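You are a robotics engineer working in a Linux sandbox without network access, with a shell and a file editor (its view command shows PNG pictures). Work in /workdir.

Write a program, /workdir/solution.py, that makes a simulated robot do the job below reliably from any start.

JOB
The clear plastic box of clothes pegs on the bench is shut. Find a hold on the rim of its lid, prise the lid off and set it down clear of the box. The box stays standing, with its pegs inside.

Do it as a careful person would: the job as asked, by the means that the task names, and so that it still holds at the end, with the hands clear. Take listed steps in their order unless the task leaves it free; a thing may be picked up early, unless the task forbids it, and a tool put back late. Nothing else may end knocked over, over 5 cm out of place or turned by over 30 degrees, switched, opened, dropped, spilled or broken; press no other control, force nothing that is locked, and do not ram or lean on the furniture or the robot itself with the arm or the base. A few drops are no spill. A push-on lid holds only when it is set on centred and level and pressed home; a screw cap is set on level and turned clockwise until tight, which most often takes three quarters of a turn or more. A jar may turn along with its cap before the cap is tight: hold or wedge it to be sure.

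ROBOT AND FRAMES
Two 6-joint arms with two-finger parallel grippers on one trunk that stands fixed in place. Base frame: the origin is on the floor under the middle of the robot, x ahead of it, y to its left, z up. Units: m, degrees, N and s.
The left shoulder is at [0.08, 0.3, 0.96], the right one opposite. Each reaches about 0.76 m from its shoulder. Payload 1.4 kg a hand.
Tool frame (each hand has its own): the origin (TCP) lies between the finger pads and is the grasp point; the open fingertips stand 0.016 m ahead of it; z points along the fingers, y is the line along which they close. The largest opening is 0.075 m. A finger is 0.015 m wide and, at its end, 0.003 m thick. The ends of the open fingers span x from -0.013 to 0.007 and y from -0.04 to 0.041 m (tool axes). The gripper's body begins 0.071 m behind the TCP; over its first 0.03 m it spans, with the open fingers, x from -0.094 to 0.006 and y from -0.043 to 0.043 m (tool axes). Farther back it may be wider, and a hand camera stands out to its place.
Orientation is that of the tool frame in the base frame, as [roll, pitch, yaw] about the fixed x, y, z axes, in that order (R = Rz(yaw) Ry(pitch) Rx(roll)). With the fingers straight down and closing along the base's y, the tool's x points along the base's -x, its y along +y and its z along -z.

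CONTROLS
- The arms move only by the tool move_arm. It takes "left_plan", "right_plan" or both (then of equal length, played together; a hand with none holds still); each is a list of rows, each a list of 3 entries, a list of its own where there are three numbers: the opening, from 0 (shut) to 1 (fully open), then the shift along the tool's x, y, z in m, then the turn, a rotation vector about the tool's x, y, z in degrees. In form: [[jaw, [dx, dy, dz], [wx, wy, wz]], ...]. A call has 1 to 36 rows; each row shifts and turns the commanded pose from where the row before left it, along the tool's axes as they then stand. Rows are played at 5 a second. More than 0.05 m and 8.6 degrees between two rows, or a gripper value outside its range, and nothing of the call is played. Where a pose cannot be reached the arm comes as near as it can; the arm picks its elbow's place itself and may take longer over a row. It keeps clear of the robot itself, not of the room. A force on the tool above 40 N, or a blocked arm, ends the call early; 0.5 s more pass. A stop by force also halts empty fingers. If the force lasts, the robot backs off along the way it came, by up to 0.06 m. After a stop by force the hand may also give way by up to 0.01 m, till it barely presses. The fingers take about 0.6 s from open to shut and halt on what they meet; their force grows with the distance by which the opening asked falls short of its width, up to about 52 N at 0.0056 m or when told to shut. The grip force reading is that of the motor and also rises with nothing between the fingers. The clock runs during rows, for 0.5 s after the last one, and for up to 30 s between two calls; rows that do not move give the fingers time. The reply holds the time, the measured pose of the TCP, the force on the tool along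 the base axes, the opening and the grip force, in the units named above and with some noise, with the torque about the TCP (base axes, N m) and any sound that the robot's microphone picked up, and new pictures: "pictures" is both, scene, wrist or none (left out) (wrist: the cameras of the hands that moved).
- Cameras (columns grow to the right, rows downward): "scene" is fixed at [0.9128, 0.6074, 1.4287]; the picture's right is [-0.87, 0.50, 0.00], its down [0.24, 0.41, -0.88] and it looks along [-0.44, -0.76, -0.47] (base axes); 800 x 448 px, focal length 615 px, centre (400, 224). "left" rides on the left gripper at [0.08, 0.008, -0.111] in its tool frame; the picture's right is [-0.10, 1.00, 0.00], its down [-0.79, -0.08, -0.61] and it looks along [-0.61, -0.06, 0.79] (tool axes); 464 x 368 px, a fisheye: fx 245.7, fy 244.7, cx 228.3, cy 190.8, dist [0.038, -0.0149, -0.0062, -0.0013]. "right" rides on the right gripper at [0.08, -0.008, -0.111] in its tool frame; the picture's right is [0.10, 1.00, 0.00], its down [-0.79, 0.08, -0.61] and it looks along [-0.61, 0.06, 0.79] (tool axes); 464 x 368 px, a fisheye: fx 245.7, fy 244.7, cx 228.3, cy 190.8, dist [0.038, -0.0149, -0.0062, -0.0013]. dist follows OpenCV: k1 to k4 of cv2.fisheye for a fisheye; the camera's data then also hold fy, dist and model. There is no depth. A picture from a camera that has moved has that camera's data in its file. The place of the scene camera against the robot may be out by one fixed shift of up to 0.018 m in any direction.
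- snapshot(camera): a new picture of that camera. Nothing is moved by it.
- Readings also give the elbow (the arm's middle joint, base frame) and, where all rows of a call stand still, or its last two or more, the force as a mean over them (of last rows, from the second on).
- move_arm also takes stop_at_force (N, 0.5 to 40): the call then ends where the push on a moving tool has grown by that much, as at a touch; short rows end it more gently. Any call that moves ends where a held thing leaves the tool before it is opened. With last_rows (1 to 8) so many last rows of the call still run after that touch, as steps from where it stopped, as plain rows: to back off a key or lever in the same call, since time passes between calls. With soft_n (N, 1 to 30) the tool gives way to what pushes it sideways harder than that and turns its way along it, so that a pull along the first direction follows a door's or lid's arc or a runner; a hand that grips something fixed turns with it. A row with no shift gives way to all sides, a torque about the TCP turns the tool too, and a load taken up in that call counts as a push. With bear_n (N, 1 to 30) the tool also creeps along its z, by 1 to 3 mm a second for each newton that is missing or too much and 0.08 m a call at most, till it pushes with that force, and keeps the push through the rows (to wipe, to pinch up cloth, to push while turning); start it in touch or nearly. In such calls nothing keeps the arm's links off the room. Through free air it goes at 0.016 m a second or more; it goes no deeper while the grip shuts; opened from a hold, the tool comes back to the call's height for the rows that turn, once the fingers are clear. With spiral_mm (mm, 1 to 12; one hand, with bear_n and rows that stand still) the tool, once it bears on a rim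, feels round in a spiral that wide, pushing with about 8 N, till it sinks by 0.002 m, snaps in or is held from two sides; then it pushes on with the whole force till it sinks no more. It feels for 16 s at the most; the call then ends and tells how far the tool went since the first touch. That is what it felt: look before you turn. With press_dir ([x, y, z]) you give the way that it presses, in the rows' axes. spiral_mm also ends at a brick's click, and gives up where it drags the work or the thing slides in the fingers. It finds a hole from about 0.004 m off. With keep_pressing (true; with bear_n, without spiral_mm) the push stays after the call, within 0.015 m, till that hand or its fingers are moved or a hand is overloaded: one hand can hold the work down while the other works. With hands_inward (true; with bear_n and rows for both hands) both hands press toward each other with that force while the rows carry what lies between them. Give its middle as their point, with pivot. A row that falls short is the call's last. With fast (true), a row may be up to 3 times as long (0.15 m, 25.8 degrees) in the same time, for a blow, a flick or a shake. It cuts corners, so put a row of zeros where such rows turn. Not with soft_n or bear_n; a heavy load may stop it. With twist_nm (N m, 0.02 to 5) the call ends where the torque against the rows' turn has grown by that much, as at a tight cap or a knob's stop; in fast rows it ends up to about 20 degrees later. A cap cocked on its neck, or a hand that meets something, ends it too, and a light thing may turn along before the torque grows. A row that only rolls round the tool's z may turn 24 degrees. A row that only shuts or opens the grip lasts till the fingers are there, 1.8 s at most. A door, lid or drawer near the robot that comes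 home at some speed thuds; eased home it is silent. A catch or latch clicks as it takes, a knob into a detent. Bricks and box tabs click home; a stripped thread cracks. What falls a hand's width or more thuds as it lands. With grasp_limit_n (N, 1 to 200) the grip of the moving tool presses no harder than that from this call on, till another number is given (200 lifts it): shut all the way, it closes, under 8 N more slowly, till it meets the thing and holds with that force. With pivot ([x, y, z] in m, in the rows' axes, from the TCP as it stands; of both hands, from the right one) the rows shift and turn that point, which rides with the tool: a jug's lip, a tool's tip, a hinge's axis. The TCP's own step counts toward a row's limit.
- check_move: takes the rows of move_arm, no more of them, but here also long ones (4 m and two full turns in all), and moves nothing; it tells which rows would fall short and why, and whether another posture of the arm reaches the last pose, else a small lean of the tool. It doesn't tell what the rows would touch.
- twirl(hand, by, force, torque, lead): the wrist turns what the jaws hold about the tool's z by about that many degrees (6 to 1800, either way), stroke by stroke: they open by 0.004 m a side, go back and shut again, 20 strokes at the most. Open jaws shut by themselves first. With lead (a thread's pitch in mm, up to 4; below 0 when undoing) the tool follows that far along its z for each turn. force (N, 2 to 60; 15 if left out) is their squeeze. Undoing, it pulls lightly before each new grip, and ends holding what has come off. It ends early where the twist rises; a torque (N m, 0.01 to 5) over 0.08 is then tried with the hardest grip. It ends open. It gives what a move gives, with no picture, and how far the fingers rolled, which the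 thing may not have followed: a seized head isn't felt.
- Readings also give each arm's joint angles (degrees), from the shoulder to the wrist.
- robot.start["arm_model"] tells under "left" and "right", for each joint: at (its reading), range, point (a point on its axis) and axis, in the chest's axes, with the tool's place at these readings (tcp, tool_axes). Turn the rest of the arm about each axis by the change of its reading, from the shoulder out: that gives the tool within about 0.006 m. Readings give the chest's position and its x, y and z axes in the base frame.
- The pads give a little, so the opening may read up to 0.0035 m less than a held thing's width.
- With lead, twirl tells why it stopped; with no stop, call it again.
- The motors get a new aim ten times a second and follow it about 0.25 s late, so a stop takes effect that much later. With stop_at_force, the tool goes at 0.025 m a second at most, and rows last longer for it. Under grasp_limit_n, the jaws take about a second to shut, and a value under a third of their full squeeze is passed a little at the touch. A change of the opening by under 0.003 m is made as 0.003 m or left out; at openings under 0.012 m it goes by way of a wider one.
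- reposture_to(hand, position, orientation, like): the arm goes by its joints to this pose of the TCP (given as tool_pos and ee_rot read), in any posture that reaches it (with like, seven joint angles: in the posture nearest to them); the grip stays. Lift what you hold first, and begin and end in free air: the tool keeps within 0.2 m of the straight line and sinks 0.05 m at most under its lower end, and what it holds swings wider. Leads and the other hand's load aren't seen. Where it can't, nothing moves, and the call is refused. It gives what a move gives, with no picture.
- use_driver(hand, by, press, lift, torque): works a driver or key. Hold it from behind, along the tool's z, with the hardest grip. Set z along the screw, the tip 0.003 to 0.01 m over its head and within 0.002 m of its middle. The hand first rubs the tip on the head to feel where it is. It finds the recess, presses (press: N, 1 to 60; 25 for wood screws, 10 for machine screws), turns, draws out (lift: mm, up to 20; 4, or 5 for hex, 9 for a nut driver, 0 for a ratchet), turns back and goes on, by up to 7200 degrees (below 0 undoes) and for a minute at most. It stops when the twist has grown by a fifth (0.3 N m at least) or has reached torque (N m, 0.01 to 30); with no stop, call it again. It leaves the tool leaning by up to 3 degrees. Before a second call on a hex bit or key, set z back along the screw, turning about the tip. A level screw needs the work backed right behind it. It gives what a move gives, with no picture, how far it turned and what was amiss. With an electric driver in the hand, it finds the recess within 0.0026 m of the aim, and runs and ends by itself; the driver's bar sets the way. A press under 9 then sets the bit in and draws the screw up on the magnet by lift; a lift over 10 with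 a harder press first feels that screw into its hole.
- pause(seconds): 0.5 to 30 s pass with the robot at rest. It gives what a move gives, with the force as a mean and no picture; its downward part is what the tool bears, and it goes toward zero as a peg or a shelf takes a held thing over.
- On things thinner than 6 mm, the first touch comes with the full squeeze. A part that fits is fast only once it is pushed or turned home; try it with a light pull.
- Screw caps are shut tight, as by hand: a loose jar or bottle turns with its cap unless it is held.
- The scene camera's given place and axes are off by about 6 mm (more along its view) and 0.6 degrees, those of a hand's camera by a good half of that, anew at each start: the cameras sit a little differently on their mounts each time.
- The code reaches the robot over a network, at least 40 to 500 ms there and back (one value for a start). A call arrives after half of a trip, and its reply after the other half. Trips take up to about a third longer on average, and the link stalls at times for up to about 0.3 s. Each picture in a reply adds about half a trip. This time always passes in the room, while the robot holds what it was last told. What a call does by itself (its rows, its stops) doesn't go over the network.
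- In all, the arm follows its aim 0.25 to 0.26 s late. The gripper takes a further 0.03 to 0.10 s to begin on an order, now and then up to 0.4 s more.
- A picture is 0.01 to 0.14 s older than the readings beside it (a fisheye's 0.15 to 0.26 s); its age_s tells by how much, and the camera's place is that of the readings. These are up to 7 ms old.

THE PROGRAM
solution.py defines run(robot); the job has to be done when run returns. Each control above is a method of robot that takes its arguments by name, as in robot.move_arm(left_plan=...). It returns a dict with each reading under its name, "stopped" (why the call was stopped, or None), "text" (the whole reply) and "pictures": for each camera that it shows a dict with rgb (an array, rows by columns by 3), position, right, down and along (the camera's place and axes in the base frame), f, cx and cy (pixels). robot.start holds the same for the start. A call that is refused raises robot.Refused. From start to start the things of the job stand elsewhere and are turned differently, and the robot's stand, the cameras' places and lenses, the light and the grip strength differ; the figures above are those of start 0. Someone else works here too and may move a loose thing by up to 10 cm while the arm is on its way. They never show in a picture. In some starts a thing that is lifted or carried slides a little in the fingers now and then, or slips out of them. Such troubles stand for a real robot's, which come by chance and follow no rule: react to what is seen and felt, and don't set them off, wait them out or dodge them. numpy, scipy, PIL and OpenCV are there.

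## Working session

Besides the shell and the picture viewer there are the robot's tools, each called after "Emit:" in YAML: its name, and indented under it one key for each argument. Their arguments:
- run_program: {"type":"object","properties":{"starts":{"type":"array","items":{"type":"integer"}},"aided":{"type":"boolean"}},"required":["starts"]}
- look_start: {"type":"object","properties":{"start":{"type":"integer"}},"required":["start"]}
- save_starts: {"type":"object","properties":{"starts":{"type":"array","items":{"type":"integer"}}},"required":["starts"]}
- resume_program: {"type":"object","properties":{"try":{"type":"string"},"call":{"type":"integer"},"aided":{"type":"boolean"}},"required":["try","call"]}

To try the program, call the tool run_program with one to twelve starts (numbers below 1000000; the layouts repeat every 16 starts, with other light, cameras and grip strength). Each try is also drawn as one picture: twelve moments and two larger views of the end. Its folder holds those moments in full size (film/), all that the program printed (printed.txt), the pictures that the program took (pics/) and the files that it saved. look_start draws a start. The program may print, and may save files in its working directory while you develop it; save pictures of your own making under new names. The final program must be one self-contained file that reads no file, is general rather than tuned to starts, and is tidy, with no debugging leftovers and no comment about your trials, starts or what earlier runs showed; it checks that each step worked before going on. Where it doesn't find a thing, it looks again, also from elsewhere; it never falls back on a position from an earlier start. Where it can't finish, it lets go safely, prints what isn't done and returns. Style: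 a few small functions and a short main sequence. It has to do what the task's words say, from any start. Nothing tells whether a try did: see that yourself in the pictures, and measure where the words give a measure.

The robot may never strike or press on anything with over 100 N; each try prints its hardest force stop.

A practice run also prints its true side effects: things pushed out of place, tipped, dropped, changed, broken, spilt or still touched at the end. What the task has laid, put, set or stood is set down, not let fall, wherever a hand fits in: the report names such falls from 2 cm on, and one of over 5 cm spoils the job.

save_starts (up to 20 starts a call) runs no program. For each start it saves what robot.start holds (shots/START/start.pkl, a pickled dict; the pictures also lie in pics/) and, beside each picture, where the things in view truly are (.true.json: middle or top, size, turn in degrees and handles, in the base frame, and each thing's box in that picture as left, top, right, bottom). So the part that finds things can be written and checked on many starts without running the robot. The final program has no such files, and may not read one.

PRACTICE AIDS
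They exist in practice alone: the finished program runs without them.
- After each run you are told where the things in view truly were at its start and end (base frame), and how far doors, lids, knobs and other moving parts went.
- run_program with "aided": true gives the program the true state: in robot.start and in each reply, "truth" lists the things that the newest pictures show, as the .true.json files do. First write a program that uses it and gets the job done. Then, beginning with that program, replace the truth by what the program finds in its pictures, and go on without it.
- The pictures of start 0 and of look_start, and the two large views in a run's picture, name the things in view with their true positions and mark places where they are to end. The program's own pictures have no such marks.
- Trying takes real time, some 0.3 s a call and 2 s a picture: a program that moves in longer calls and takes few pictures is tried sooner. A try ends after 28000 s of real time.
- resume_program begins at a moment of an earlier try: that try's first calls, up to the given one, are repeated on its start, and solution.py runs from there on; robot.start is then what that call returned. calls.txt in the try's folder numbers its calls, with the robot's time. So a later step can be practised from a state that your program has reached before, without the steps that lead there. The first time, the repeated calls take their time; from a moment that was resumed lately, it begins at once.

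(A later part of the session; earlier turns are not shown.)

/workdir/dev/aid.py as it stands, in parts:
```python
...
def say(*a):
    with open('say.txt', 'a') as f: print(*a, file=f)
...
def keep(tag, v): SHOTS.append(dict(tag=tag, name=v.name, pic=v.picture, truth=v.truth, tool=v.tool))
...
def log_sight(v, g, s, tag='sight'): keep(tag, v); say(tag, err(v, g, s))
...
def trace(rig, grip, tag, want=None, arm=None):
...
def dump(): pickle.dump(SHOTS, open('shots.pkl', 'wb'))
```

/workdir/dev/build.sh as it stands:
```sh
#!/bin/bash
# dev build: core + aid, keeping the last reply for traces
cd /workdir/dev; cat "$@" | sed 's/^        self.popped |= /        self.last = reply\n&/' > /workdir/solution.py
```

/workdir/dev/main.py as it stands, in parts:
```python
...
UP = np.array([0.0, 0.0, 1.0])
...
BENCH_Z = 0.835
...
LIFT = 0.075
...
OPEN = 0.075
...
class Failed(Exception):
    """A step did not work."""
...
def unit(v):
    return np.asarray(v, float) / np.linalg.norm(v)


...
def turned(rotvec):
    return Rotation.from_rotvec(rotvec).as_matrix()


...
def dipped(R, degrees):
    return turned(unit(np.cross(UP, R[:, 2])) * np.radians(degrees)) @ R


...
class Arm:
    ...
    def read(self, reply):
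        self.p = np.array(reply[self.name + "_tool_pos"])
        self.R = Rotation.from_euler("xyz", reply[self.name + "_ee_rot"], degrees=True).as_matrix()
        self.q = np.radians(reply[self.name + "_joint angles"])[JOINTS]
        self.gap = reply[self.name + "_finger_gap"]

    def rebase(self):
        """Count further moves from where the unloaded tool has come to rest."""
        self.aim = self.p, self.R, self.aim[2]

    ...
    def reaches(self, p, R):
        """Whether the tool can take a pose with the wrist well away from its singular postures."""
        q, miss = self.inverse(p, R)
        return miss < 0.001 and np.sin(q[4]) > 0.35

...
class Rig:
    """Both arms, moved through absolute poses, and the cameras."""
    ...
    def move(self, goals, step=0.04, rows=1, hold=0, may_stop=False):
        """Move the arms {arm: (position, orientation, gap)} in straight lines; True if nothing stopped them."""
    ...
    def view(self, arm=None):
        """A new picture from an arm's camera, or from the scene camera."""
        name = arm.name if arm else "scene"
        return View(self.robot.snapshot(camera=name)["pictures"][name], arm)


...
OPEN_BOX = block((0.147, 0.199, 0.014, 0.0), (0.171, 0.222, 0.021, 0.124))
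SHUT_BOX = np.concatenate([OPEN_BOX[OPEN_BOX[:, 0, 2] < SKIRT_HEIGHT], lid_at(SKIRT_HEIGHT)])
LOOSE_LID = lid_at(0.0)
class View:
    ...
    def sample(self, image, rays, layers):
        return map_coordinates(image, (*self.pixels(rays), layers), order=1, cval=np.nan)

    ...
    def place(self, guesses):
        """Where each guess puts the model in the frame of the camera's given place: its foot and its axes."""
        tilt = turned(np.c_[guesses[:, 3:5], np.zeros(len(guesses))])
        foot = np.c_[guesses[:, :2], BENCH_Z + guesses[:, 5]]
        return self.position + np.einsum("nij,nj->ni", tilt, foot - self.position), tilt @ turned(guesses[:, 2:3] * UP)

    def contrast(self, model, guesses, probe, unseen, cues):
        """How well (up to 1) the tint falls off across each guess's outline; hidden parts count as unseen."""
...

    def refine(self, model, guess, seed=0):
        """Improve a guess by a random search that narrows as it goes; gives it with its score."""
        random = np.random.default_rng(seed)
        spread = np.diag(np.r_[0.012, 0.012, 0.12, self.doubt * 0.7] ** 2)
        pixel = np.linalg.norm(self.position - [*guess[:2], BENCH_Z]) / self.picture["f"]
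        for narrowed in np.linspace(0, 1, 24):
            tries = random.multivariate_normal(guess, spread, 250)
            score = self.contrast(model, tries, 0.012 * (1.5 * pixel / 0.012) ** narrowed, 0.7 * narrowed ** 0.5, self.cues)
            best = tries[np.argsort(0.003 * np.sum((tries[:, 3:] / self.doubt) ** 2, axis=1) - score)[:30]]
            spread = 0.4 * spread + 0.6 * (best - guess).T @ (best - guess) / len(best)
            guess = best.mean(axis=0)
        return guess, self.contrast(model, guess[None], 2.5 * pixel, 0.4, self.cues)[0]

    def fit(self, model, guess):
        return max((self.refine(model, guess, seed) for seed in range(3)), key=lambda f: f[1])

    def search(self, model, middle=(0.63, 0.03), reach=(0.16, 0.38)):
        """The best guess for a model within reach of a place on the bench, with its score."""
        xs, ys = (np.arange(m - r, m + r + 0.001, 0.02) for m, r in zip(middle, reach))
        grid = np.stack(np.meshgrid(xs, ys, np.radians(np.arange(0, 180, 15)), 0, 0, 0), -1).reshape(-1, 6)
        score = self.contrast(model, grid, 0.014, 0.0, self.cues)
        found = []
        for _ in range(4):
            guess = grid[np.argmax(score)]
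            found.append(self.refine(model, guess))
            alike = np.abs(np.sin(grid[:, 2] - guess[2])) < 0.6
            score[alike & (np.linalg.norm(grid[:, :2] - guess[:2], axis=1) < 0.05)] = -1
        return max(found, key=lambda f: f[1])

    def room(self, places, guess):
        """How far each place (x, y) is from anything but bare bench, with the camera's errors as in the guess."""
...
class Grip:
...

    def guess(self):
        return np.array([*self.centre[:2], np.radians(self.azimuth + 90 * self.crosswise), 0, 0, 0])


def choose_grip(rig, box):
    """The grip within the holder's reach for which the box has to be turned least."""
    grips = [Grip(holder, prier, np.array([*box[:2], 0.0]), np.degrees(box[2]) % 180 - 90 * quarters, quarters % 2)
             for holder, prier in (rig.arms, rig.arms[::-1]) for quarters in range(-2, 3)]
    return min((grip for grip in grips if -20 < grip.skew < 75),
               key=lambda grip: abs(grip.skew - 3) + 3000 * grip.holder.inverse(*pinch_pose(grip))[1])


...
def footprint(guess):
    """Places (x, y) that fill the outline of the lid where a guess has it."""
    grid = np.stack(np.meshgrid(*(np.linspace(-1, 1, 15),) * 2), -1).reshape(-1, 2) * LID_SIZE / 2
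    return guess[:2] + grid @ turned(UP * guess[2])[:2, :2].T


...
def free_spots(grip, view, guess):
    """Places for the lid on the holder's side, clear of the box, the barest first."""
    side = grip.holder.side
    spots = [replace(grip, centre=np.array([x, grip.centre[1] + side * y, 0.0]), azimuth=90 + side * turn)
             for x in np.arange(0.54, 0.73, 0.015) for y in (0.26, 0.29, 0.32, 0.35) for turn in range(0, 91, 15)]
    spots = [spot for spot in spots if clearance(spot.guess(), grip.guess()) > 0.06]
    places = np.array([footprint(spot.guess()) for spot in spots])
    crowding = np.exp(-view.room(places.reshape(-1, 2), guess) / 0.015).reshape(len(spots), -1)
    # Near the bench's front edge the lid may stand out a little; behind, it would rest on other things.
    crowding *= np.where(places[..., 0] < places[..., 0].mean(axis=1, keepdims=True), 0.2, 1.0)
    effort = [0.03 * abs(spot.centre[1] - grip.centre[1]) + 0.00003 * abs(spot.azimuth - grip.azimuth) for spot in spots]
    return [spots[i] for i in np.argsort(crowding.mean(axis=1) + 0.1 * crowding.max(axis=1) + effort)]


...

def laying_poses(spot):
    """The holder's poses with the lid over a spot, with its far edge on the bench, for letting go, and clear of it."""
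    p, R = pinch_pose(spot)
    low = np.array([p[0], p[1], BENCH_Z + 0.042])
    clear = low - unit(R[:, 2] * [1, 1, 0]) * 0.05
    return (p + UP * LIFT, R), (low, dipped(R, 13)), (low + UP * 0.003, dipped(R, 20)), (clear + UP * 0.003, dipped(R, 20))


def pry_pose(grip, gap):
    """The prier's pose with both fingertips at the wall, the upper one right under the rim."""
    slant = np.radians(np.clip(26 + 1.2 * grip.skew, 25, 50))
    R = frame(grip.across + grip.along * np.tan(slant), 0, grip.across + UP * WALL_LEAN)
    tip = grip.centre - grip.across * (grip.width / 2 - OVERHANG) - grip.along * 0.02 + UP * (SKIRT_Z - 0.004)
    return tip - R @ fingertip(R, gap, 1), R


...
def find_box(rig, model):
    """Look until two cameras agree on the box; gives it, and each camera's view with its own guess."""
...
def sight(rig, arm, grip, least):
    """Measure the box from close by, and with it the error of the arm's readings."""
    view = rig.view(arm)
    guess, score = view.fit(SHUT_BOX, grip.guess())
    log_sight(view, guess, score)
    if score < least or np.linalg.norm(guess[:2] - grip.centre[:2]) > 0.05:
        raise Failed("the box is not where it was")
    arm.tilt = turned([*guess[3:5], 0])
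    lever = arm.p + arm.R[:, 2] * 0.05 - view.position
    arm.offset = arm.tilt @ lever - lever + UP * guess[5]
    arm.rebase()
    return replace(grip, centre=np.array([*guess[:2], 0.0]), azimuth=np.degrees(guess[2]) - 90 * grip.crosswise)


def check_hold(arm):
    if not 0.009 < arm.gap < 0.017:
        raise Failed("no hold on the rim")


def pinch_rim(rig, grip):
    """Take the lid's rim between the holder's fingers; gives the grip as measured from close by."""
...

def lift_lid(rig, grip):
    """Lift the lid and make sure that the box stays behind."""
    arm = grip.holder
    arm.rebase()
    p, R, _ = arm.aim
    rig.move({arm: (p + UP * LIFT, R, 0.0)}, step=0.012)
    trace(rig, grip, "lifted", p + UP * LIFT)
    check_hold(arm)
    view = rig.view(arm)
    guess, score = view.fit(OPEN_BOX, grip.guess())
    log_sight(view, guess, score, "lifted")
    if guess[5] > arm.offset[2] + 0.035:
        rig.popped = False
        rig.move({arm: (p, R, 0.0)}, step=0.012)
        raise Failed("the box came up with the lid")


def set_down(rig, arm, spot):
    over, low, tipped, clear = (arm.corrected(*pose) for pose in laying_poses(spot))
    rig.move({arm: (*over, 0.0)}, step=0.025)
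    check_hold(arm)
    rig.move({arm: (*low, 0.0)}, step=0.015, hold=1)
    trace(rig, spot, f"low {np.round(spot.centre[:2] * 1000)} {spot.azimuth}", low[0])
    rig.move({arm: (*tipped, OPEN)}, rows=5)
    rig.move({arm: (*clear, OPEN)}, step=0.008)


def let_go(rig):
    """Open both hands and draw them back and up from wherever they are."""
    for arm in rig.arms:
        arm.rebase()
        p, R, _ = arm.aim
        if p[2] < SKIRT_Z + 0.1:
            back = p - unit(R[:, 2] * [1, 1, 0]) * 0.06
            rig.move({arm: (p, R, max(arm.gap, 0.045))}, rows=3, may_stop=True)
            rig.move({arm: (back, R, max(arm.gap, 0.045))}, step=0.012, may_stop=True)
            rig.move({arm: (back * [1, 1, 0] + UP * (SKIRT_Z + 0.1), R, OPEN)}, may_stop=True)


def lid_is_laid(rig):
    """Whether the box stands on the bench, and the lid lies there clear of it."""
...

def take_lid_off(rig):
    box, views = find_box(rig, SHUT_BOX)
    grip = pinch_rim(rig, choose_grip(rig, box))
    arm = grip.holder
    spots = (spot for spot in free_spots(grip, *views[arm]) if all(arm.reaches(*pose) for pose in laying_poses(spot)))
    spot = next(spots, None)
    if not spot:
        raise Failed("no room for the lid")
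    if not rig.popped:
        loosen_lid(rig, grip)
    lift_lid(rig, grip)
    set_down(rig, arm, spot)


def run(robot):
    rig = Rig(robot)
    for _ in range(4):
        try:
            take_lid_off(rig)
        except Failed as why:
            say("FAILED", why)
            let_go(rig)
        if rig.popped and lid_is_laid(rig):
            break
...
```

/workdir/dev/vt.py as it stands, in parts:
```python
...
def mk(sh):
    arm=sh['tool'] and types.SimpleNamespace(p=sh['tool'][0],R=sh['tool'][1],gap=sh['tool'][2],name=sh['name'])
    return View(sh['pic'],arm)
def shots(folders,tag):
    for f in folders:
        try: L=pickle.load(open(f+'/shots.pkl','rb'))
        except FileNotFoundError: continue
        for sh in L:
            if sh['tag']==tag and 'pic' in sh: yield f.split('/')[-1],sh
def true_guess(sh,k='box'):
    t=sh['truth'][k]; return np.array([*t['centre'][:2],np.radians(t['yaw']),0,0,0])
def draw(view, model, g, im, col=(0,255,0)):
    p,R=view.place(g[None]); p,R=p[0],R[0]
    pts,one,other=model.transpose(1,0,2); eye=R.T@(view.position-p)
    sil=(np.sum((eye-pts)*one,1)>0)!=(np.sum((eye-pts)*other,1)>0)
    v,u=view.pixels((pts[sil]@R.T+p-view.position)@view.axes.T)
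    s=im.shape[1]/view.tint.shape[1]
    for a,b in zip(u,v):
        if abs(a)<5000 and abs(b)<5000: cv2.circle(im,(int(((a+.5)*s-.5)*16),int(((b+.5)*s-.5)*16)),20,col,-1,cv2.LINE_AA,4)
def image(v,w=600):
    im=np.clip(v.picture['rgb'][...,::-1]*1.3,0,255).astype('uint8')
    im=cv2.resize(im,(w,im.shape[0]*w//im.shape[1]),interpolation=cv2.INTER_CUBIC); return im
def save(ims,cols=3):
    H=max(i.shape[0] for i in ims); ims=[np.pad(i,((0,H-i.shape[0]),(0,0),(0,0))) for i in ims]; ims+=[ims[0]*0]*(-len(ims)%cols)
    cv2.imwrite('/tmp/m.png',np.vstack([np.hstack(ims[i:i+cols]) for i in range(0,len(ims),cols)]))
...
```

```bash
cd /workdir; cat > dev/t11.py <<'E'
from vt import *
from multiprocessing import Pool
def search(v, model, middle, reach, n, tilts, probe):
    xs, ys = (np.arange(m - r, m + r + 0.001, 0.02) for m, r in zip(middle, reach))
    grid = np.stack(np.meshgrid(xs, ys, np.radians(np.arange(0, 180, 15)), 0, 0, 0), -1).reshape(-1, 6)
    score = v.contrast(model, grid, probe, 0.0, v.cues)
    found = []
    for k in range(n):
        guess = grid[np.argmax(score)]
        found.append(v.refine(model, guess, k))
        alike = np.abs(np.sin(grid[:, 2] - guess[2])) < 0.6
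        score[alike & (np.linalg.norm(grid[:, :2] - guess[:2], axis=1) < 0.05)] = -1
    best = max(found, key=lambda f: f[1])
    if tilts: best = max([best, v.fit(model, best[0])], key=lambda f: f[1])
    return best
def job(a):
    f,sh,tr=a; v=mk(sh); out=[]
    laid='lid' in tr and tr['lid']['centre'][2]<.9
    sh=dict(sh,truth=tr)
    for kind,M,k in ([('open',OPEN_BOX,'box'),('lid',LOOSE_LID,'lid')] if laid else [('shut',SHUT_BOX,'box')]):
        g0=true_guess(sh,k)
        if kind=='lid':
            side=np.sign(g0[1]-tr['box']['centre'][1])
            if sh['name']!={1:'left',-1:'right'}[side]: continue
            area=(0.63,tr['box']['centre'][1]+.3*side),(.12,.14)
        else: area=(0.63,.03),(.16,.38)
        for cfg in CFG:
            g,s=search(v,M,*area,*cfg)
            ok=np.linalg.norm(g[:2]-g0[:2])<.04 and abs(np.sin(g[2]-g0[2]))<.15
            out.append((kind,sh['name']=='scene',cfg,ok,s))
    return out
CFG=[(4,0,.014),(4,1,.014),(7,1,.014),(7,1,.022)]
jobs=[]
for f in sys.argv[1:]:
    L=[sh for t in ('look','end') for _,sh in shots([f],t)][:6]
    for i in range(0,len(L),3):
        tr={}
        for sh in L[i:i+3]: tr.update(sh['truth'])
        jobs+=[(f,sh,tr) for sh in L[i:i+3]]
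with Pool(4) as p: R=sum(p.map(job,jobs),[])
for kind in ('shut','open','lid'):
    for sc in (False,True):
        for cfg in CFG:
            r=[x for x in R if x[:3]==(kind,sc,cfg)]
            if r: print(kind,'scene' if sc else 'wrist',cfg,sum(x[3] for x in r),'/',len(r),'ok min',round(min([x[4] for x in r if x[3]]),2),'bad max',round(max([x[4] for x in r if not x[3]]+[0]),2))
E
nproc; time python3 dev/t11.py runs/027* runs/028*
```

```text
2
shut wrist (4, 0, 0.014) 32 / 36 ok min 0.63 bad max 0.7
shut wrist (4, 1, 0.014) 32 / 36 ok min 0.64 bad max 0.7
shut wrist (7, 1, 0.014) 33 / 36 ok min 0.64 bad max 0.7
shut wrist (7, 1, 0.022) 31 / 36 ok min 0.66 bad max 0.7
shut scene (4, 0, 0.014) 14 / 18 ok min 0.41 bad max 0.39
shut scene (4, 1, 0.014) 14 / 18 ok min 0.41 bad max 0.39
shut scene (7, 1, 0.014) 14 / 18 ok min 0.41 bad max 0.39
shut scene (7, 1, 0.022) 15 / 18 ok min 0.4 bad max 0.36
open wrist (4, 0, 0.014) 21 / 24 ok min 0.55 bad max 0.63
open wrist (4, 1, 0.014) 21 / 24 ok min 0.55 bad max 0.63
open wrist (7, 1, 0.014) 21 / 24 ok min 0.55 bad max 0.63
open wrist (7, 1, 0.022) 20 / 24 ok min 0.55 bad max 0.63
open scene (4, 0, 0.014) 7 / 12 ok min 0.41 bad max 0.43
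open scene (4, 1, 0.014) 7 / 12 ok min 0.41 bad max 0.44
open scene (7, 1, 0.014) 7 / 12 ok min 0.41 bad max 0.44
open scene (7, 1, 0.022) 7 / 12 ok min 0.42 bad max 0.48
lid wrist (4, 0, 0.014) 12 / 12 ok min 0.83 bad max 0
lid wrist (4, 1, 0.014) 12 / 12 ok min 0.83 bad max 0
lid wrist (7, 1, 0.014) 12 / 12 ok min 0.83 bad max 0
lid wrist (7, 1, 0.022) 12 / 12 ok min 0.83 bad max 0
real	5m15.152s
user	9m38.590s
sys	0m25.309s
```

```bash
cd /workdir; for d in runs/027* runs/028*; do grep -m1 "^look" $d/say.txt | sed 's/  */ /g; s/lid \[[^]]*\] [-0-9]* t0//; s/tilt//g' | cut -c5-; done
```

```text
 box [609, -72, 897] 122 t0  scene s0.82 e[12. -6.] -0.6 [-0.7 0.5] dz4 | left s0.76 e[11. -3.] 2.4 [-2.1 3.5] dz-10 | right s0.78 e[-2. 6.] 2.7 [0.9 0.5] dz-8
 box [593, 51, 897] -151 t0  scene s0.44 e[17. 9.] 5.7 [0.2 0.4] dz2 | left s0.76 e[ 1. -0.] 1.4 [ 0.9 -3.7] dz-4 | right s0.68 e[13. -2.] -0.4 [ 0.9 -1.3] dz-3
 box [597, 148, 897] 178 t0  scene s0.89 e[ 1. -1.] -0.9 [ 0.5 -0.1] dz6 | left s0.85 e[-15. -13.] -1.6 [ 2.4 -3.8] dz-10 | right s0.70 e[-2. 2.] -1.8 [ 1.4 -0.8] dz-5
 box [590, 149, 897] 104 t0  scene s0.58 e[-12. -6.] 0.8 [ 0.4 -0.1] dz12 | left s0.76 e[18. 22.] 3.9 [-5.2 1.5] dz-11 | right s0.67 e[ 4. 12.] 0.7 [2.8 1.9] dz-5
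 box [583, 190, 897] -33 t0  scene s0.29 e[ 6. -31.] -13.9 [ 0.8 -0.2] dz-7 | left s0.82 e[ 3. 13.] 2.0 [-3.5 0.5] dz-3 | right s0.77 e[11. 6.] 1.5 [1.4 2.7] dz-3
 box [616, 6, 897] -15 t0  scene s0.82 e[-5. 12.] 0.5 [-0.2 0.4] dz7 | left s0.77 e[11. 15.] 1.1 [-2.4 -3.7] dz2 | right s0.77 e[ 1. -8.] -1.2 [ 0.2 -0.4] dz-3
 box [564, -76, 897] -11 t0  scene s0.34 e[-14. 277.] 71.2 [-0.3 -0.2] dz7 | left s0.72 e[ 2. -7.] -0.4 [ 0.5 -2.1] dz-4 | right s0.78 e[-4. -5.] -0.6 [ 0.7 -3.9] dz-1
 box [583, -4, 897] -119 t0  scene s0.73 e[-13. -1.] -0.5 [-0.1 -0.4] dz5 | left s0.73 e[10. 8.] 0.1 [-2.9 1.3] dz0 | right s0.80 e[ 27. -13.] -3.4 [ 0.8 -0.1] dz-1
 box [601, -16, 897] -70 t0  scene s0.51 e[-6. 33.] 0.7 [-0.7 0.1] dz-4 | left s0.83 e[25. 4.] 5.5 [-0.3 2.2] dz-7 | right s0.75 e[-8. 11.] 3.2 [-0.6 2.1] dz-4
 box [665, -100, 897] -93 t0  scene s0.39 e[ 31. -51.] 89.9 [-0.9 -0.1] dz11 | left s0.70 e[ -9. -16.] -1.2 [-1.2 1.1] dz-12 | right s0.74 e[ 5. -7.] 1.1 [0.8 0.5] dz-7
 box [581, 37, 897] -166 t0  scene s0.67 e[-12. 15.] 0.4 [ 0.1 -0.2] dz3 | left s0.75 e[-6. -5.] -2.0 [ 2.6 -1. ] dz-1 | right s0.77 e[21. 11.] -1.1 [0.4 3.7] dz-6
 box [583, 190, 897] -33 t0  scene s0.79 e[-9. 5.] -1.5 [-1.3 -0.4] dz0 | left s0.83 e[ 7. 14.] 1.0 [-4.4 1.2] dz-7 | right s0.78 e[14. 4.] 0.4 [0.5 2.6] dz-4
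 box [617, -63, 897] 98 t0  scene s0.41 e[22. 30.] -2.0 [-0.6 0.4] dz6 | left s0.76 e[5. 5.] 1.6 [-3. 1.6] dz-1 | right s0.79 e[ 5. -7.] -1.0 [1.2 0.1] dz-5
 box [663, -84, 897] -87 t0  scene s0.81 e[20. -3.] 0.0 [-0.3 0.2] dz4 | left s0.50 e[-81. 36.] -85.8 [ 1.4 -0.5] dz14 | right s0.73 e[11. 10.] -1.3 [ 0.2 -2.2] dz-5
 box [605, -108, 897] -38 t0  scene s0.30 e[140. 220.] 12.7 [ 0.2 -0.2] dz-6 | left s0.70 e[-21. -15.] -9.5 [ 0.2 -2.1] dz-10 | right s0.78 e[-5. 10.] 4.3 [-1.1 -2.5] dz-1
```

```bash
cd /workdir; python3 - <<'E'
s=open('dev/main.py').read()
s=s.replace('''        for _ in range(4):
            guess = grid[np.argmax(score)]
            found.append(self.refine(model, guess))''','''        for seed in range(6):
            guess = grid[np.argmax(score)]
            found.append(self.refine(model, guess, seed))''').replace('''        return max(found, key=lambda f: f[1])

    def room''','''        return self.fit(model, max(found, key=lambda f: f[1])[0])

    def room''').replace("def refine(self, model, guess, seed=0):","def refine(self, model, guess, seed):")
s=s.replace('''    def guess(self):
        return np.array([*self.centre[:2], np.radians(self.azimuth + 90 * self.crosswise), 0, 0, 0])
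''','''    def guess(self):
        return np.array([*self.centre[:2], np.radians(self.azimuth + 90 * self.crosswise), 0, 0, 0])

    def at(self, guess):
        return replace(self, centre=np.array([*guess[:2], 0.0]), azimuth=np.degrees(guess[2]) - 90 * self.crosswise)
''').replace('''    return replace(grip, centre=np.array([*guess[:2], 0.0]), azimuth=np.degrees(guess[2]) - 90 * grip.crosswise)
''','''    return grip.at(guess)
''')
s=s.replace("for y in (0.26, 0.29, 0.32, 0.35)","for y in (0.28, 0.31, 0.34, 0.37)").replace("grip.guess()) > 0.06]","grip.guess()) > 0.075]")
a=s.index("def laying_poses(spot):"); b=s.index("def pry_pose(")
s=s[:a]+'''def laying_poses(grip, spot):
    """The holder's poses with the lifted lid over a spot, its far edge on the bench, for letting go, and clear of it."""
    arm = grip.holder
    turn = turned(UP * np.radians(spot.azimuth - grip.azimuth))
    p, R = spot.centre + arm.offset + turn @ (arm.aim[0] - arm.offset - grip.centre), turn @ arm.aim[1]
    low = np.array([p[0], p[1], BENCH_Z + 0.042 + arm.offset[2]])
    clear = low - unit(R[:, 2] * [1, 1, 0]) * 0.05
    return (p, R), (low, dipped(R, 13)), (low + UP * 0.003, dipped(R, 20)), (clear + UP * 0.003, dipped(R, 20))


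'''+s[b:]
a=s.index("def lift_lid(rig, grip):"); b=s.index("def let_go(rig):")
s=s[:a]+'''def lift_lid(rig, grip):
    """Lift the lid and make sure that the box stays behind; gives the grip as the lid now lies in the fingers."""
    arm = grip.holder
    before = rig.view(arm)
    arm.rebase()
    p, R, _ = arm.aim
    rig.move({arm: (p + UP * LIFT, R, 0.0)}, step=0.012)
    trace(rig, grip, "lifted", p + UP * LIFT)
    check_hold(arm)
    after = rig.view(arm)
    guess, score = after.fit(OPEN_BOX, grip.guess())
    log_sight(after, guess, score, "lifted"); keep("before", before)
    if not rig.popped:
        rig.move({arm: (p, R, 0.0)}, step=0.012)
        raise Failed("the box came up with the lid")
    return grip.at(guess)


def set_down(rig, grip, spots):
    """Lay the lid on the first of the spots that is within reach."""
    arm = grip.holder
    plans = (laying_poses(grip, spot) for spot in spots)
    over, low, tipped, clear = next((plan for plan in plans if all(arm.reaches(*pose) for pose in plan)), None)
    rig.move({arm: (*over, 0.0)}, step=0.025)
    check_hold(arm)
    rig.move({arm: (*low, 0.0)}, step=0.015, hold=1)
    trace(rig, grip, "low", low[0])
    rig.move({arm: (*tipped, OPEN)}, rows=5)
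    rig.move({arm: (*clear, OPEN)}, step=0.008)


'''+s[b:]
a=s.index("def take_lid_off(rig):")
s=s[:a]+'''def take_lid_off(rig):
    box, views = find_box(rig, SHUT_BOX)
    grip = pinch_rim(rig, choose_grip(rig, box))
    if not rig.popped:
        loosen_lid(rig, grip)
    grip = lift_lid(rig, grip)
    set_down(rig, grip, free_spots(grip, *views[grip.holder]))


def run(robot):
    rig = Rig(robot)
    for _ in range(3):
        try:
            take_lid_off(rig)
            break
        except Failed as why:
            say("FAILED", why)
            let_go(rig)
            if rig.popped and lid_is_laid(rig):
                break
    print("Done" if lid_is_laid(rig) else "Not done")
    dump()
'''
open('dev/main.py','w').write(s)
E
cat > dev/x2.py <<'E'
_loosen = loosen_lid
def loosen_lid(rig, grip):
    rig.n = getattr(rig, 'n', 0) + 1
    if rig.n > 1: _loosen(rig, grip)
E
dev/build.sh main.py aid.py x2.py
```

```text
(no output)
```

Emit:
run_program:
  starts: [31,36,45]
  aided: true

```text
start 31: the program ran to its end; ended at 94 s after 60 calls; force stops 0; side effects: none; picture: runs/029_start31/film.png
truly, at the start (base frame, m): storage box middle [0.56, 0.026, 0.897], turned 0.0 degrees; peg jaw middle [0.509, 0.079, 0.844], turned to -0.0 degrees (shut 0.0, open 14.0); clothes peg middle [0.514, 0.075, 0.844], turned 93.0 degrees; peg jaw middle [0.533, 0.073, 0.844], turned to -0.0 degrees (shut 0.0, open 14.0); clothes peg middle [0.538, 0.069, 0.844], turned 91.0 degrees; peg jaw middle [0.557, 0.076, 0.844], turned to -0.0 degrees (shut 0.0, open 14.0); clothes peg middle [0.562, 0.072, 0.844], turned 89.0 degrees; peg jaw middle [0.581, 0.079, 0.844], turned to -0.0 degrees (shut 0.0, open 14.0); clothes peg middle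 [0.586, 0.075, 0.844], turned 87.0 degrees; peg jaw middle [0.508, -0.018, 0.844], turned to -0.0 degrees (shut 0.0, open 14.0); clothes peg middle [0.514, -0.023, 0.844], turned 87.0 degrees; peg jaw middle [0.605, 0.073, 0.844], turned to -0.0 degrees (shut 0.0, open 14.0); clothes peg middle [0.61, 0.068, 0.844], turned 85.0 degrees; peg jaw middle [0.532, -0.016, 0.844], turned to -0.0 degrees (shut 0.0, open 14.0); clothes peg middle [0.538, -0.02, 0.844], turned 93.0 degrees; storage box lid middle [0.56, 0.026, 0.96], turned 0.0 degrees
truly, at the end (base frame, m): storage box middle [0.553, 0.038, 0.897], turned 3.0 degrees; storage box lid middle [0.64, -0.305, 0.842], turned -31.0 degrees; peg jaw middle [0.499, 0.089, 0.844], turned to -0.0 degrees (shut 0.0, open 14.0); clothes peg middle [0.505, 0.085, 0.844], turned 96.0 degrees; peg jaw middle [0.524, 0.085, 0.844], turned to -0.0 degrees (shut 0.0, open 14.0); clothes peg middle [0.53, 0.08, 0.844], turned 94.0 degrees; peg jaw middle [0.548, 0.089, 0.844], turned to -0.0 degrees (shut 0.0, open 14.0); clothes peg middle [0.554, 0.085, 0.844], turned 92.0 degrees; peg jaw middle [0.572, 0.093, 0.844], turned to -0.0 degrees (shut 0.0, open 14.0); clothes peg middle [0.578, 0.089, 0.844], turned 90.0 degrees; peg jaw middle [0.597, 0.089, 0.844], turned to -0.0 degrees (shut 0.0, open 14.0); peg jaw middle [0.504, -0.009, 0.844], turned to -0.0 degrees (shut 0.0, open 14.0); clothes peg middle [0.509, -0.014, 0.844], turned 90.0 degrees; peg jaw middle [0.527, -0.006, 0.844], turned to -0.0 degrees (shut 0.0, open 14.0)
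truly, parts that move: peg jaw turns from 0 (shut) to 14 (open) degrees: -0 at the start, -0 to -0 on the way, -0 at the end; peg jaw turns from 0 (shut) to 14 (open) degrees: -0 at the start, -0 to -0 on the way, -0 at the end; peg jaw turns from 0 (shut) to 14 (open) degrees: -0 at the start, -0 to -0 on the way, -0 at the end; peg jaw turns from 0 (shut) to 14 (open) degrees: -0 at the start, -0 to -0 on the way, -0 at the end; peg jaw turns from 0 (shut) to 14 (open) degrees: -0 at the start, -0 to -0 on the way, -0 at the end; peg jaw turns from 0 (shut) to 14 (open) degrees: -0 at the start, -0 to -0 on the way, -0 at the end; peg jaw turns from 0 (shut) to 14 (open) degrees: -0 at the start, -0 to -0 on the way, -0 at the end; peg jaw turns from 0 (shut) to 14 (open) degrees: -0 at the start, -0 to -0 on the way, -0 at the end
Done

start 36: the program ran to its end; ended at 94 s after 61 calls; force stops 0; side effects: none; picture: runs/029_start36/film.png
truly, at the start (base frame, m): storage box middle [0.586, -0.089, 0.897], turned 112.0 degrees; peg jaw middle [0.556, -0.157, 0.844], turned to -0.0 degrees (shut 0.0, open 14.0); clothes peg middle [0.558, -0.15, 0.844], turned -155.0 degrees; peg jaw middle [0.552, -0.132, 0.844], turned to -0.0 degrees (shut 0.0, open 14.0); clothes peg middle [0.554, -0.125, 0.844], turned -157.0 degrees; peg jaw middle [0.54, -0.111, 0.844], turned to -0.0 degrees (shut 0.0, open 14.0); clothes peg middle [0.543, -0.104, 0.844], turned -159.0 degrees; peg jaw middle [0.528, -0.09, 0.844], turned to -0.0 degrees (shut 0.0, open 14.0); clothes peg middle [0.531, -0.083, 0.844], turned -161.0 degrees; peg jaw middle [0.525, -0.065, 0.844], turned to -0.0 degrees (shut 0.0, open 14.0); clothes peg middle [0.528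, -0.058, 0.844], turned -163.0 degrees; storage box lid middle [0.586, -0.089, 0.96], turned 112.0 degrees; peg jaw middle [0.646, -0.12, 0.844], turned to -0.0 degrees (shut 0.0, open 14.0); clothes peg middle [0.649, -0.113, 0.844], turned -161.0 degrees; peg jaw middle [0.635, -0.099, 0.844], turned to -0.0 degrees (shut 0.0, open 14.0); clothes peg middle [0.637, -0.092, 0.844], turned -154.0 degrees
truly, at the end (base frame, m): storage box middle [0.578, -0.092, 0.897], turned 102.0 degrees; storage box lid middle [0.573, 0.261, 0.842], turned 171.0 degrees; peg jaw middle [0.534, -0.154, 0.844], turned to -0.0 degrees (shut 0.0, open 14.0); clothes peg middle [0.537, -0.147, 0.844], turned -164.0 degrees; peg jaw middle [0.535, -0.128, 0.844], turned to -0.0 degrees (shut 0.0, open 14.0); clothes peg middle [0.538, -0.122, 0.844], turned -166.0 degrees; peg jaw middle [0.528, -0.105, 0.844], turned to -0.0 degrees (shut 0.0, open 14.0); clothes peg middle [0.531, -0.098, 0.844], turned -168.0 degrees; peg jaw middle [0.519, -0.082, 0.844], turned to -0.0 degrees (shut 0.0, open 14.0); clothes peg middle [0.522, -0.075, 0.844], turned -170.0 degrees; peg jaw middle [0.52, -0.056, 0.844], turned to -0.0 degrees (shut 0.0, open 14.0); clothes peg middle [0.523, -0.05, 0.844], turned -172.0 degrees; peg jaw middle [0.631, -0.132, 0.844], turned to -0.0 degrees (shut 0.0, open 14.0); clothes peg middle [0.635, -0.126, 0.844], turned -172.0 degrees; peg jaw middle [0.625, -0.109, 0.844], turned to -0.0 degrees (shut 0.0, open 14.0); clothes peg middle [0.628, -0.102, 0.844], turned -164.0 degrees
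truly, parts that move: peg jaw turns from 0 (shut) to 14 (open) degrees: -0 at the start, -0 to -0 on the way, -0 at the end; peg jaw turns from 0 (shut) to 14 (open) degrees: -0 at the start, -0 to -0 on the way, -0 at the end; peg jaw turns from 0 (shut) to 14 (open) degrees: -0 at the start, -0 to -0 on the way, -0 at the end; peg jaw turns from 0 (shut) to 14 (open) degrees: -0 at the start, -0 to -0 on the way, -0 at the end; peg jaw turns from 0 (shut) to 14 (open) degrees: -0 at the start, -0 to -0 on the way, -0 at the end; peg jaw turns from 0 (shut) to 14 (open) degrees: -0 at the start, -0 to -0 on the way, -0 at the end; peg jaw turns from 0 (shut) to 14 (open) degrees: -0 at the start, -0 to -0 on the way, -0 at the end; peg jaw turns from 0 (shut) to 14 (open) degrees: -0 at the start, -0 to -0 on the way, -0 at the end
Done

start 45: the program ran to its end; ended at 88 s after 59 calls; force stops 0; side effects: none; picture: runs/029_start45/film.png
truly, at the start (base frame, m): storage box middle [0.597, 0.148, 0.897], turned 178.0 degrees; clothes peg middle [0.549, 0.196, 0.844], turned -95.0 degrees; peg jaw middle [0.554, 0.191, 0.844], turned to -0.0 degrees (shut 0.0, open 14.0); clothes peg middle [0.573, 0.198, 0.844], turned -93.0 degrees; peg jaw middle [0.578, 0.193, 0.844], turned to -0.0 degrees (shut 0.0, open 14.0); clothes peg middle [0.597, 0.191, 0.844], turned -91.0 degrees; peg jaw middle [0.602, 0.187, 0.844], turned to -0.0 degrees (shut 0.0, open 14.0); clothes peg middle [0.545, 0.108, 0.844], turned -98.0 degrees; clothes peg middle [0.621, 0.193, 0.844], turned -89.0 degrees; peg jaw middle [0.55, 0.102, 0.844], turned to -0.0 degrees (shut 0.0, open 14.0); peg jaw middle [0.627, 0.189, 0.844], turned to -0.0 degrees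 (shut 0.0, open 14.0); storage box lid middle [0.597, 0.148, 0.96], turned 178.0 degrees; clothes peg middle [0.569, 0.1, 0.844], turned -95.0 degrees; clothes peg middle [0.645, 0.195, 0.844], turned -96.0 degrees; peg jaw middle [0.574, 0.095, 0.844], turned to -0.0 degrees (shut 0.0, open 14.0); peg jaw middle [0.65, 0.19, 0.844], turned to -0.0 degrees (shut 0.0, open 14.0)
truly, at the end (base frame, m): storage box middle [0.596, 0.144, 0.897], turned -178.0 degrees; clothes peg middle [0.543, 0.189, 0.844], turned -91.0 degrees; peg jaw middle [0.548, 0.184, 0.844], turned to -0.0 degrees (shut 0.0, open 14.0); clothes peg middle [0.567, 0.193, 0.844], turned -89.0 degrees; peg jaw middle [0.573, 0.188, 0.844], turned to -0.0 degrees (shut 0.0, open 14.0); clothes peg middle [0.592, 0.187, 0.844], turned -86.0 degrees; peg jaw middle [0.598, 0.183, 0.844], turned to -0.0 degrees (shut 0.0, open 14.0); clothes peg middle [0.616, 0.191, 0.844], turned -84.0 degrees; peg jaw middle [0.622, 0.187, 0.844], turned to -0.0 degrees (shut 0.0, open 14.0); clothes peg middle [0.546, 0.098, 0.844], turned -93.0 degrees; clothes peg middle [0.64, 0.195, 0.844], turned -91.0 degrees; peg jaw middle [0.551, 0.094, 0.844], turned to -0.0 degrees (shut 0.0, open 14.0); peg jaw middle [0.645, 0.191, 0.844], turned to -0.0 degrees (shut 0.0, open 14.0); storage box lid middle [0.635, -0.19, 0.842], turned 91.0 degrees; clothes peg middle [0.57, 0.093, 0.844], turned -91.0 degrees; peg jaw middle [0.576, 0.089, 0.844], turned to -0.0 degrees (shut 0.0, open 14.0)
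truly, parts that move: peg jaw turns from 0 (shut) to 14 (open) degrees: -0 at the start, -0 to -0 on the way, -0 at the end; peg jaw turns from 0 (shut) to 14 (open) degrees: -0 at the start, -0 to -0 on the way, -0 at the end; peg jaw turns from 0 (shut) to 14 (open) degrees: -0 at the start, -0 to -0 on the way, -0 at the end; peg jaw turns from 0 (shut) to 14 (open) degrees: -0 at the start, -0 to -0 on the way, -0 at the end; peg jaw turns from 0 (shut) to 14 (open) degrees: -0 at the start, -0 to -0 on the way, -0 at the end; peg jaw turns from 0 (shut) to 14 (open) degrees: -0 at the start, -0 to -0 on the way, -0 at the end; peg jaw turns from 0 (shut) to 14 (open) degrees: -0 at the start, -0 to -0 on the way, -0 at the end; peg jaw turns from 0 (shut) to 14 (open) degrees: -0 at the start, -0 to -0 on the way, -0 at the end
Done
```

```bash
cd /workdir; grep -h "^lifted gap" runs/029*/say.txt | sed 's/  */ /g'; cat > dev/t12.py <<'E'
from vt import *
ims=[]
for f in sys.argv[1:]:
    for (_,b),(_,a) in zip(shots([f],'before'),shots([f],'lifted')):
        B,A=mk(b),mk(a); g0=true_guess(b)
        g,s=B.fit(SHUT_BOX,g0); gA,sA=A.fit(OPEN_BOX,g0)
        im=image(B,340); draw(B,SHUT_BOX,g,im); ims.append(im)
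        A.position,A.axes=B.position,B.axes
        im=image(A,340); draw(A,SHUT_BOX,g,im); ims.append(im)
        foot,R=B.place(g[None]); P=np.c_[footprint(np.zeros(3))*.75,np.zeros(225)]@R[0].T+foot[0]
        rays=(P-B.position)@B.axes.T
        x,y=(V.sample(V.cues,rays,np.zeros(225)) for V in (B,A)); ok=np.isfinite(x+y)
        print(f,f'before {s:.2f} e{np.round((g[:2]-g0[:2])*1000)} {np.degrees(g[2]-g0[2]):.1f} dz{g[5]*1000:.0f} | after A {sA:.2f} dz{gA[5]*1000:.0f} tilt{np.degrees(gA[3:5]).round()}|',
              [ (round(B.contrast(SHUT_BOX,g[None],p,0,B.cues)[0],2),round(A.contrast(SHUT_BOX,g[None],p,0,A.cues)[0],2)) for p in (.004,.008)], round(np.corrcoef(x[ok],y[ok])[0,1],2))
save(ims[:8],4)
E
python3 dev/t12.py runs/029* | sed 's/np.float64//g'
```

```text
lifted gap 12.8 off [ -2. -1. -37.] box [551, 32, 929] 0 t7 lid [558, 34, 991] 0 t7 
lifted gap 12.8 off [ 2. -1. -20.] box [553, 38, 897] 3 t0 lid [554, 38, 1014] 3 t2 
lifted gap 12.6 off [ -4. 2. -50.] box [572, -86, 910] 108 t7 lid [578, -92, 972] 108 t7 
lifted gap 12.9 off [ -1. -3. -34.] box [578, -92, 897] 102 t0 lid [578, -95, 999] 105 t1 
lifted gap 12.7 off [ -5. -5. -49.] box [583, 140, 913] 178 t8 lid [590, 145, 975] 178 t8 
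lifted gap 13.0 off [ -2. 1. -29.] box [596, 144, 897] -178 t0 lid [596, 146, 1003] 180 t3 
runs/029_start31 before 0.70 e[1. 3.] -1.5 dz-1 | after A 0.72 dz41 tilt[-1.  4.]| [((0.53), (0.54)), ((0.49), (0.51))] 0.99
runs/029_start31 before 0.69 e[-2.  2.] -0.6 dz-4 | after A 0.66 dz4 tilt[-1.  1.]| [((0.53), (0.33)), ((0.51), (0.36))] -0.0
runs/029_start36 before 0.67 e[ 9. -1.] 0.5 dz-9 | after A 0.67 dz28 tilt[4. 2.]| [((0.48), (0.46)), ((0.47), (0.46))] 0.96
runs/029_start36 before 0.64 e[-2.  6.] 0.7 dz-1 | after A 0.58 dz16 tilt[3. 5.]| [((0.5), (0.17)), ((0.49), (0.16))] 0.22
runs/029_start45 before 0.69 e[-6. -8.] 1.9 dz7 | after A 0.71 dz46 tilt[-2.  4.]| [((0.52), (0.53)), ((0.51), (0.52))] 0.99
runs/029_start45 before 0.68 e[-9. -8.] -0.7 dz4 | after A 0.57 dz18 tilt[-1.  0.]| [((0.52), (0.33)), ((0.48), (0.33))] -0.07
```

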